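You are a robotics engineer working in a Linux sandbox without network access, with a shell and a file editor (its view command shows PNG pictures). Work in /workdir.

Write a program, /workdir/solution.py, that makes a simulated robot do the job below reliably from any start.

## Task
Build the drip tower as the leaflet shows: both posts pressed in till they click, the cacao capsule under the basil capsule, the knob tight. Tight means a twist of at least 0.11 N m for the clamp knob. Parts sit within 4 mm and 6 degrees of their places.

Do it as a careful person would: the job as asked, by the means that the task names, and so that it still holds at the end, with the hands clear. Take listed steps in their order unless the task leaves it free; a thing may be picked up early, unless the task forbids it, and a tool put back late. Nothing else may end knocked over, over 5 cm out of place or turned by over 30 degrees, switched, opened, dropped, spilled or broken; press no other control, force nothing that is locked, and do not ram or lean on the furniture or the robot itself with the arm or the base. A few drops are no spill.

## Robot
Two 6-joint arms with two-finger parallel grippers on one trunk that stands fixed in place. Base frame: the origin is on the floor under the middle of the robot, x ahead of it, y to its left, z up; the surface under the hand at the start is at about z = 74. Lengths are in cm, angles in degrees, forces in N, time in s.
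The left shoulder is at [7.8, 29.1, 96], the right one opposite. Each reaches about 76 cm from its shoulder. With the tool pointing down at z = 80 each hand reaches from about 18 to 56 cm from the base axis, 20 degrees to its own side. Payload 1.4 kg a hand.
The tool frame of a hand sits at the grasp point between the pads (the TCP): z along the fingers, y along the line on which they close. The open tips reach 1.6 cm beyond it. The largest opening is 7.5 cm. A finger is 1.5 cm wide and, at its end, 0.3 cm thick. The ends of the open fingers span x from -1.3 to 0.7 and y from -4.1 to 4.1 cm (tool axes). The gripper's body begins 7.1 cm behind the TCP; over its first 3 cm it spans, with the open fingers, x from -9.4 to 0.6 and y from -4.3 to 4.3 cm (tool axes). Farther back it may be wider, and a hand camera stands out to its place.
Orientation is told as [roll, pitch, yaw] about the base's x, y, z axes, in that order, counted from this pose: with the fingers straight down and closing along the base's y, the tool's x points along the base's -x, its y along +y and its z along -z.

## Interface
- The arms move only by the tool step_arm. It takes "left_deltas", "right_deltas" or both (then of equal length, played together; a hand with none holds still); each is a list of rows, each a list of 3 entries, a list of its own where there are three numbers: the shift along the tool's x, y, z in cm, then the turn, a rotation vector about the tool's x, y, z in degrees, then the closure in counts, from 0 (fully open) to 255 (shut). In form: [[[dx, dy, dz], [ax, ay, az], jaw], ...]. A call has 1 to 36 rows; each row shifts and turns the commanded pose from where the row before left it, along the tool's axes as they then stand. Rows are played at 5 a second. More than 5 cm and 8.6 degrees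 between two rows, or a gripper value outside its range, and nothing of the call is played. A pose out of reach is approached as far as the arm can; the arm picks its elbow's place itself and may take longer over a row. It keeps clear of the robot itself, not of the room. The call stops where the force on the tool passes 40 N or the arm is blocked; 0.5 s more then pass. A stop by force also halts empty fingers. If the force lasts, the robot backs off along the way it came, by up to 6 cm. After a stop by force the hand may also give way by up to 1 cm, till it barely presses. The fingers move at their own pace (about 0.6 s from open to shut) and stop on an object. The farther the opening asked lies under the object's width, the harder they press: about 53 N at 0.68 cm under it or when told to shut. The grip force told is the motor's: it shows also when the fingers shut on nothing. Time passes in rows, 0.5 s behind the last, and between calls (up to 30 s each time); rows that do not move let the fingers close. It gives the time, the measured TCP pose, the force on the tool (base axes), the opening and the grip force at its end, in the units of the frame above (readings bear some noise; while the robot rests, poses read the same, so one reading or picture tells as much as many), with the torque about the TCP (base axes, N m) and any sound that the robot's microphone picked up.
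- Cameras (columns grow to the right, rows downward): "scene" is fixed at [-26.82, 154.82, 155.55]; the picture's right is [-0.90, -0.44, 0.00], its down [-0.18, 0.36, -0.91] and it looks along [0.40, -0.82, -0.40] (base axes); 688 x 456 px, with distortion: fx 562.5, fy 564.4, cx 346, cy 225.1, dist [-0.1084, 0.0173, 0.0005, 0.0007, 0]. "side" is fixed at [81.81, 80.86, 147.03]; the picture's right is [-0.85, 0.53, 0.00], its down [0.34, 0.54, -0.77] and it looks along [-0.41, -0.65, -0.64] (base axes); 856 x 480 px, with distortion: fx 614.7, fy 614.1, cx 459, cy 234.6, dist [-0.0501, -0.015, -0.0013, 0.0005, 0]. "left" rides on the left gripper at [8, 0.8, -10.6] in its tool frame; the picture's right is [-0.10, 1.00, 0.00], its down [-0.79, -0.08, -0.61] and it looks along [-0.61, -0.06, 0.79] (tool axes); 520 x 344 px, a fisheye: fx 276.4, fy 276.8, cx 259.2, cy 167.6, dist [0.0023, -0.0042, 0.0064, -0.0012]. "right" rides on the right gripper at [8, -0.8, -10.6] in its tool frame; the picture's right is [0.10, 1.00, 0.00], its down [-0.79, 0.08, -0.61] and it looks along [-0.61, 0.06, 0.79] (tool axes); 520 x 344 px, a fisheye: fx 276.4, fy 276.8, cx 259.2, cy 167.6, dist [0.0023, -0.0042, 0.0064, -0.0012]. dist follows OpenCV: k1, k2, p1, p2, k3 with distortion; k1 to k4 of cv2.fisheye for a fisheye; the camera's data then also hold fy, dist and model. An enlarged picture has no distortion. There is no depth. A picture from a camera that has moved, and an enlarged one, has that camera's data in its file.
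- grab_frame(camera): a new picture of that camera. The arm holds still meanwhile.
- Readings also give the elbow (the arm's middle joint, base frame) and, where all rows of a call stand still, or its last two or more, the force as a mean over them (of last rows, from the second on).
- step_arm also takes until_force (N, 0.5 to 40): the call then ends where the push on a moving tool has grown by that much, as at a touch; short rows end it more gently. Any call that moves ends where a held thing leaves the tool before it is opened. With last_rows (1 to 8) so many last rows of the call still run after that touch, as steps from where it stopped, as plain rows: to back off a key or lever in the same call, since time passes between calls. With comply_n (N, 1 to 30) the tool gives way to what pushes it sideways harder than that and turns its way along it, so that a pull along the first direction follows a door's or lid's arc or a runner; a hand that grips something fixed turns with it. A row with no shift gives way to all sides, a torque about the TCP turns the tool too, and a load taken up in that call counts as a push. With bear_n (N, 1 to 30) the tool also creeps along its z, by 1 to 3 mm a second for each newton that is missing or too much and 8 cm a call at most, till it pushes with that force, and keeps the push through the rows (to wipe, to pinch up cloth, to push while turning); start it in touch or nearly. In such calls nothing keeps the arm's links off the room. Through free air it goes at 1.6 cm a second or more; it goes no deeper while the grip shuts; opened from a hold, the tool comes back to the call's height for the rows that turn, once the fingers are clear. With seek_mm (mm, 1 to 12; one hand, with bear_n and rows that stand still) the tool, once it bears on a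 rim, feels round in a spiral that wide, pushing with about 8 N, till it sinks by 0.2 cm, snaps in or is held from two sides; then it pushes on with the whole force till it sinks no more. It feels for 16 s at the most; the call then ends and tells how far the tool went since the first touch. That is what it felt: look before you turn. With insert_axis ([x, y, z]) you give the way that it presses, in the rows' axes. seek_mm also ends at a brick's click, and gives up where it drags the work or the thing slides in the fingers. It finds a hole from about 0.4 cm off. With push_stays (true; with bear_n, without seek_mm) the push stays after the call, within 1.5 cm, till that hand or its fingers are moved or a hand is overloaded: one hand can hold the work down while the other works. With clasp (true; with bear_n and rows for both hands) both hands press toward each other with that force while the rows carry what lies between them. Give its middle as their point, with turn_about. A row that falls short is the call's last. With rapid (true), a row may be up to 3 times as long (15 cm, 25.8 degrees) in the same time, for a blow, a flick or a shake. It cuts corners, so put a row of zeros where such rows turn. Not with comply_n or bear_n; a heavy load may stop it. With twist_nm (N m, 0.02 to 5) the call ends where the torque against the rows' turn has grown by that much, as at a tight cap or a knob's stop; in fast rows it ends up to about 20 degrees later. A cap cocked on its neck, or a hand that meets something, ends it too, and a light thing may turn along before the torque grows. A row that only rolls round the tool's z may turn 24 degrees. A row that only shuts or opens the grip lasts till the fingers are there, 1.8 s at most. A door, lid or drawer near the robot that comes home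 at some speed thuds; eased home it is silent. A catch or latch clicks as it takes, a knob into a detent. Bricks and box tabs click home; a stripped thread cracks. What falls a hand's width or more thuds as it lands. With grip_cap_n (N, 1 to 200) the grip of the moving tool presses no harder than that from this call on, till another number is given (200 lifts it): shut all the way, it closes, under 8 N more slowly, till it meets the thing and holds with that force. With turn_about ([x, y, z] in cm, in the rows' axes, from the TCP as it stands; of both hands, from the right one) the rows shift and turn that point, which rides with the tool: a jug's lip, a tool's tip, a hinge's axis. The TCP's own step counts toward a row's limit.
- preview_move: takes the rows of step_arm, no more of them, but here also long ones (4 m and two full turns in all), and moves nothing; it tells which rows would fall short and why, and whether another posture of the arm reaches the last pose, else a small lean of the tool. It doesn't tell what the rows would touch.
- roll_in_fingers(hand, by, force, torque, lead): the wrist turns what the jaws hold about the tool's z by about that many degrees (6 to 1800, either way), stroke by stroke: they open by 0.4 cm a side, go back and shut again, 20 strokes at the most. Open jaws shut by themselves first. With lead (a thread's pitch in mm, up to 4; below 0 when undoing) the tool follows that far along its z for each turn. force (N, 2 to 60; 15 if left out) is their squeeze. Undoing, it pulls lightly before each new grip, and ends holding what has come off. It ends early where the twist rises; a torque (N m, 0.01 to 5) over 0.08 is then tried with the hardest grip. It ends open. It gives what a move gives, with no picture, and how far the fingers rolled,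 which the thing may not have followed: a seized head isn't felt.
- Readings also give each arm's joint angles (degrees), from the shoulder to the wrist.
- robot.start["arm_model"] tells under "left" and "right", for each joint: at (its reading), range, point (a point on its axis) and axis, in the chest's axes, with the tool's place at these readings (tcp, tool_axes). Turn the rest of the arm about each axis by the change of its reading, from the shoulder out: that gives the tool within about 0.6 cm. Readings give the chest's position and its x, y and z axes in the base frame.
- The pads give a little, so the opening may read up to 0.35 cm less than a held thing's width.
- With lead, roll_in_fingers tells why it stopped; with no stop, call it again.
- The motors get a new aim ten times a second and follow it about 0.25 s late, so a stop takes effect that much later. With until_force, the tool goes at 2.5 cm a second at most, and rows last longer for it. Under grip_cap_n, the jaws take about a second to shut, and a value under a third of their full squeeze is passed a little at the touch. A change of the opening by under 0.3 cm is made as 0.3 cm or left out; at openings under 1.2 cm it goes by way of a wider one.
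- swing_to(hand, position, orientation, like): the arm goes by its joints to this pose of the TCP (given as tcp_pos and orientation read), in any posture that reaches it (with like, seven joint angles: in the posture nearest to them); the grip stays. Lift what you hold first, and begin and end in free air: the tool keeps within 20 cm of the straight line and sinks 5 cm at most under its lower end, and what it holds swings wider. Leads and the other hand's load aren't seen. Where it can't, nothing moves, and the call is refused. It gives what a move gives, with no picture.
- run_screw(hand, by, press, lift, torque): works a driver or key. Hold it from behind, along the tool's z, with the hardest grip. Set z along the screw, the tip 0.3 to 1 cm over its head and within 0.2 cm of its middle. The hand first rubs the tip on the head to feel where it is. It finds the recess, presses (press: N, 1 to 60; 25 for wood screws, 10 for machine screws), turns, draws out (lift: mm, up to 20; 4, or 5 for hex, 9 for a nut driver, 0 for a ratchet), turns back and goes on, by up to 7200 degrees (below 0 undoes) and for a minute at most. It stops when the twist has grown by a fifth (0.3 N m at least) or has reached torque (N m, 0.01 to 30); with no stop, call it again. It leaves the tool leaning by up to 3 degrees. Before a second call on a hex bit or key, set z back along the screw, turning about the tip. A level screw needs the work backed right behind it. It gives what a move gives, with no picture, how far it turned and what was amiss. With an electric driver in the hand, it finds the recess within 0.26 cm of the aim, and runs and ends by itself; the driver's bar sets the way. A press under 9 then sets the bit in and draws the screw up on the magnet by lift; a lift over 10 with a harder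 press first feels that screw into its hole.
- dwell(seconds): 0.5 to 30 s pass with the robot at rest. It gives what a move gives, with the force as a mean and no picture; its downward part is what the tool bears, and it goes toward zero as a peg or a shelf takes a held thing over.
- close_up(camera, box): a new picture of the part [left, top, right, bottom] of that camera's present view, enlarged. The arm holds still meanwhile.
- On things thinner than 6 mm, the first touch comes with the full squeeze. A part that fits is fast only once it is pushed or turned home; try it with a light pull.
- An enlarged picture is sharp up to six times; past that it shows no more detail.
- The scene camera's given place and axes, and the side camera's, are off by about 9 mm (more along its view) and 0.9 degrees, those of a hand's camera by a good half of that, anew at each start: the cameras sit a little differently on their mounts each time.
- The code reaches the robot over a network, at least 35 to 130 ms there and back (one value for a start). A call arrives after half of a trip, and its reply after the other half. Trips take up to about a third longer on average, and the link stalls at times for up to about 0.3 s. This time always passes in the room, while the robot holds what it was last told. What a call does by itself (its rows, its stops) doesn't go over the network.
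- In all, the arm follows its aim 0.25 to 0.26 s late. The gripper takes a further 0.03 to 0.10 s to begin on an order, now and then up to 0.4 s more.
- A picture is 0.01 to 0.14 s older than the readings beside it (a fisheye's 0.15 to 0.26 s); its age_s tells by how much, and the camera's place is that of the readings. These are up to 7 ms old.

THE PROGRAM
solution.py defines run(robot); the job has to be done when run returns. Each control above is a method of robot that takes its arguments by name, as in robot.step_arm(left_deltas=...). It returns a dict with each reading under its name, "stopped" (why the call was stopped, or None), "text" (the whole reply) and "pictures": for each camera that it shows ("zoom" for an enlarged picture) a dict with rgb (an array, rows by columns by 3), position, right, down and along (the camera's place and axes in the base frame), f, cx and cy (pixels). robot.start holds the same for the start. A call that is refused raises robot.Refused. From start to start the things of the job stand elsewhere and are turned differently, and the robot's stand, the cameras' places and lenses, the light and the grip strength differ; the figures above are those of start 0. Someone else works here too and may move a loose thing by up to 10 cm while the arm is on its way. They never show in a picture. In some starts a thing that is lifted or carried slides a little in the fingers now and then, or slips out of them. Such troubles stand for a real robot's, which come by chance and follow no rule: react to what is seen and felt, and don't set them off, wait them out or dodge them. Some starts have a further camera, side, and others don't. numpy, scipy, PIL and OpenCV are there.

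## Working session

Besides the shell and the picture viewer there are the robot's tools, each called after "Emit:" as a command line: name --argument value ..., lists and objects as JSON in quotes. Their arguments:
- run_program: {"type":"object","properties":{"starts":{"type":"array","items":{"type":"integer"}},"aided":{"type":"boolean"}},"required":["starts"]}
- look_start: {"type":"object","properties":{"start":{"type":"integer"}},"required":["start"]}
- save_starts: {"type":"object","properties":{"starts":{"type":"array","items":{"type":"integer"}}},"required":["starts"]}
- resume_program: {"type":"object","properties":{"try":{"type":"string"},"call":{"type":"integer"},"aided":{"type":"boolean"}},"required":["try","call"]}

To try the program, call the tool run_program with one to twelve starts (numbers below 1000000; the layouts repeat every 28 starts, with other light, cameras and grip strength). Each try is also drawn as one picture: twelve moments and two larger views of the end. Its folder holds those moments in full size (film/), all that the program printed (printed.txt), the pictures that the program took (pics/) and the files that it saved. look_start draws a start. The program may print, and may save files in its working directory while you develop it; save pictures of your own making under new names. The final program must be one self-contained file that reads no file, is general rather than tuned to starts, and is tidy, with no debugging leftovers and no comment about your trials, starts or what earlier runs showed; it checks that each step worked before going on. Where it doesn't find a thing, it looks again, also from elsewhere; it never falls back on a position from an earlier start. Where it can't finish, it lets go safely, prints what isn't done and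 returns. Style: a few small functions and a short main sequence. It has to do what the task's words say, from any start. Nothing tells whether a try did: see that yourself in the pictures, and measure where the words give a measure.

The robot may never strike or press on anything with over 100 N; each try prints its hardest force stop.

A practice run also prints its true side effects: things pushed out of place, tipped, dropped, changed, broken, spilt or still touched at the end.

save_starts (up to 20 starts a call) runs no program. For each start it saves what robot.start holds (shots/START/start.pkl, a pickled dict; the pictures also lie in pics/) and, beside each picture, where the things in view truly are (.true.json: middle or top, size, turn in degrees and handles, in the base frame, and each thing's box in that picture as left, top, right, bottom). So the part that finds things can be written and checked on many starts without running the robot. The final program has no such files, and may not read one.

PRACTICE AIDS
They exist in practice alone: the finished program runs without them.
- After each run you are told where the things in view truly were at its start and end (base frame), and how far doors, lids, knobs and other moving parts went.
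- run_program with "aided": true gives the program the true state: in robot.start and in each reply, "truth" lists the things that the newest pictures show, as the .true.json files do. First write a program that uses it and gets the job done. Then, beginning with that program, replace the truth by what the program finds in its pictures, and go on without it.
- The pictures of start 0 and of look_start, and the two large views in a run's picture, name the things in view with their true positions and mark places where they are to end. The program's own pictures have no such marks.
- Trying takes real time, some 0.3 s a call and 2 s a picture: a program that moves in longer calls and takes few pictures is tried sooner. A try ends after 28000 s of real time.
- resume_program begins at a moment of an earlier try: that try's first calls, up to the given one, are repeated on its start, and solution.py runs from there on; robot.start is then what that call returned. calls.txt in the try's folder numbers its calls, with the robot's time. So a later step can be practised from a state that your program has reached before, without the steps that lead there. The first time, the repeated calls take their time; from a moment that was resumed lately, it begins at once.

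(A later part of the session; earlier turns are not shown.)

View /workdir/tmp/a.png

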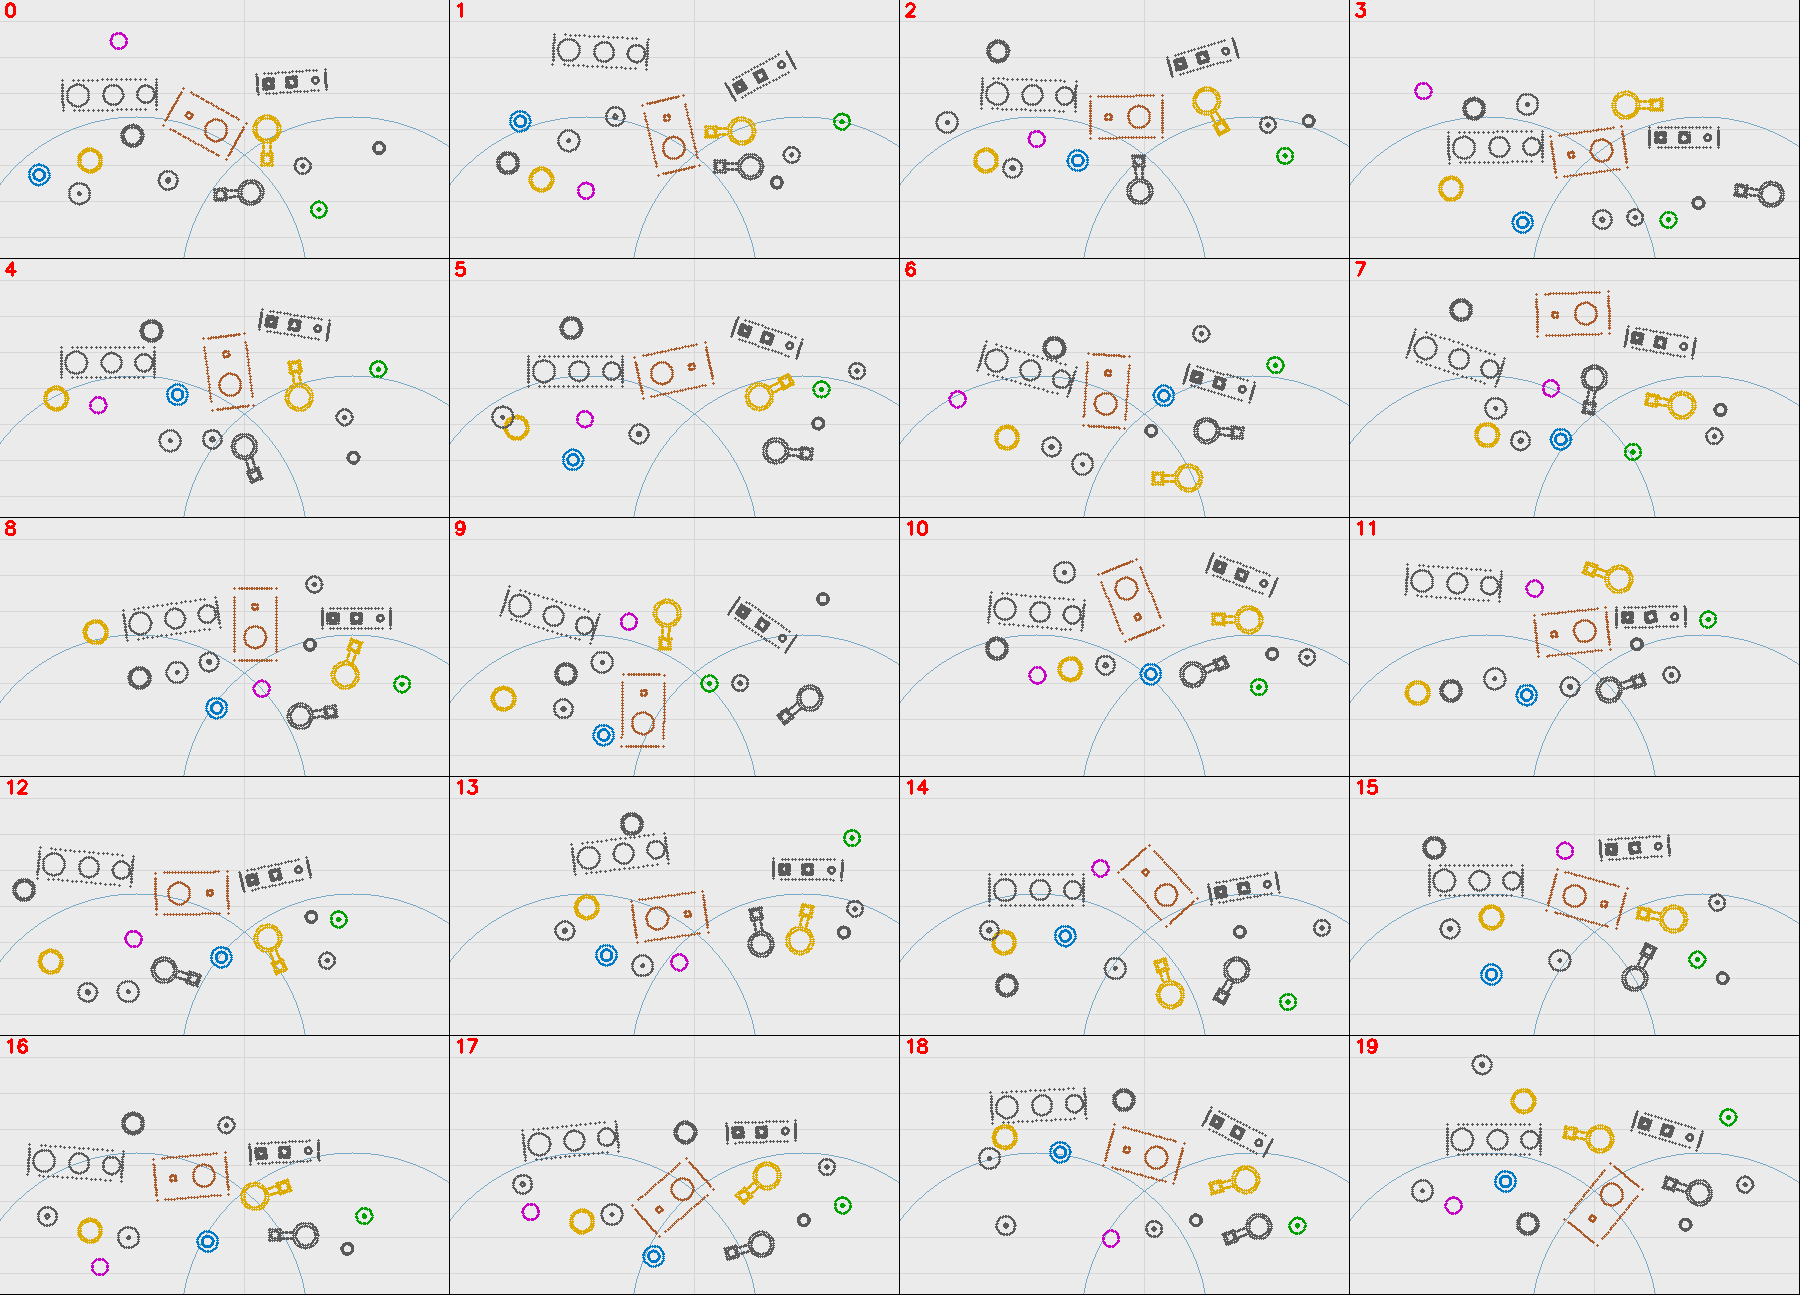

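```bash
cd /workdir/dev; ./lg 018_start1 372 643 | grep -B2 "seated" | cut -c1-170
```

```text
 424 look left arm:.88/90 glas:.85/92 flas:.89/20 funn:.78/36 post:.97/24
 425 look right arm:.78/72 glas:.86/72 funn:.82/42
 425 seated infusion glass [-.04 -.04 .03] lean .6 yaw 89.6 z 86.04 true [36.9, -4.1, 89.5] yaw-173.0 tilt1 z[86.0, 93.0]
--
 465 look left glas:.85/87 filt:.96/24 base:.83/14 flas:.82/11 funn:.62/28 post:.90/23 arm:.82/91
 466 look right glas:.73/95 filt:.98/11 post:.98/48 arm:.76/82
 466 seated stem filter [.02 .01 .15] lean .0 yaw 104.7 z 87.38 true [36.8, -4.0, 91.0] yaw122.0 tilt1 z[87.3, 94.7]
--
 505 look left filt:1.00/15 caps:.00/0 glas:.84/89 post:1.01/12 arm:.74/72
 506 look right filt:.89/26 caps:.88/11 base:.88/26 flas:.85/16 funn:.79/24 glas:.73/87 post:.94/22 arm:.80/95
 506 seated cacao capsule [.11 -.1 -.05] lean .2 yaw .1 z 87.83 true [36.7, -4.0, 88.9] yaw155.0 tilt1 z[87.8, 90.0]
--
 557 look left filt:.48/14 caps:.85/12 glas:.77/92 post:.87/21 arm:.75/79
 558 look right filt:.89/14 caps:.94/20 funn:.88/31 glas:.71/89 post:.93/24 post:.99/14 arm:.78/94
 558 seated basil capsule [-.01 .08 -.07] lean .1 yaw -.4 z 89.99 true [36.8, -4.2, 91.0] yaw54.0 tilt1 z[89.9, 92.2]
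--
 600 look left glas:.77/73 spre:.95/71 base:.93/10 funn:.86/14 post:.98/24 post:1.01/16 arm:.89/99
 601 look right glas:.81/52 spre:.79/56 post:.99/26 arm:.77/71
 601 seated drip spreader [-.05 .03 .] lean .2 yaw 135.1 z 92.36 true [36.8, -4.1, 93.1] yaw-117.0 tilt1 z[92.3, 94.0]
--
 641 look left post:.80/21 arm:.82/126 spre:.88/66
 642 look right post:.86/30 arm:.69/141 spre:.82/14 arm:.96/34
 642 seated large ring arm [-.03 -.01 .06] lean 1.7 yaw -.0 z 98.59 true [40.0, -3.7, 99.2] yaw-172.0 tilt2 z[98.1, 100.2]
```

```bash
cd /workdir/dev; export OMP_NUM_THREADS=1 OPENBLAS_NUM_THREADS=1; RAW=1 C=2 python view.py 018_start1 505 506 557 558
```

```text
(no output)
```

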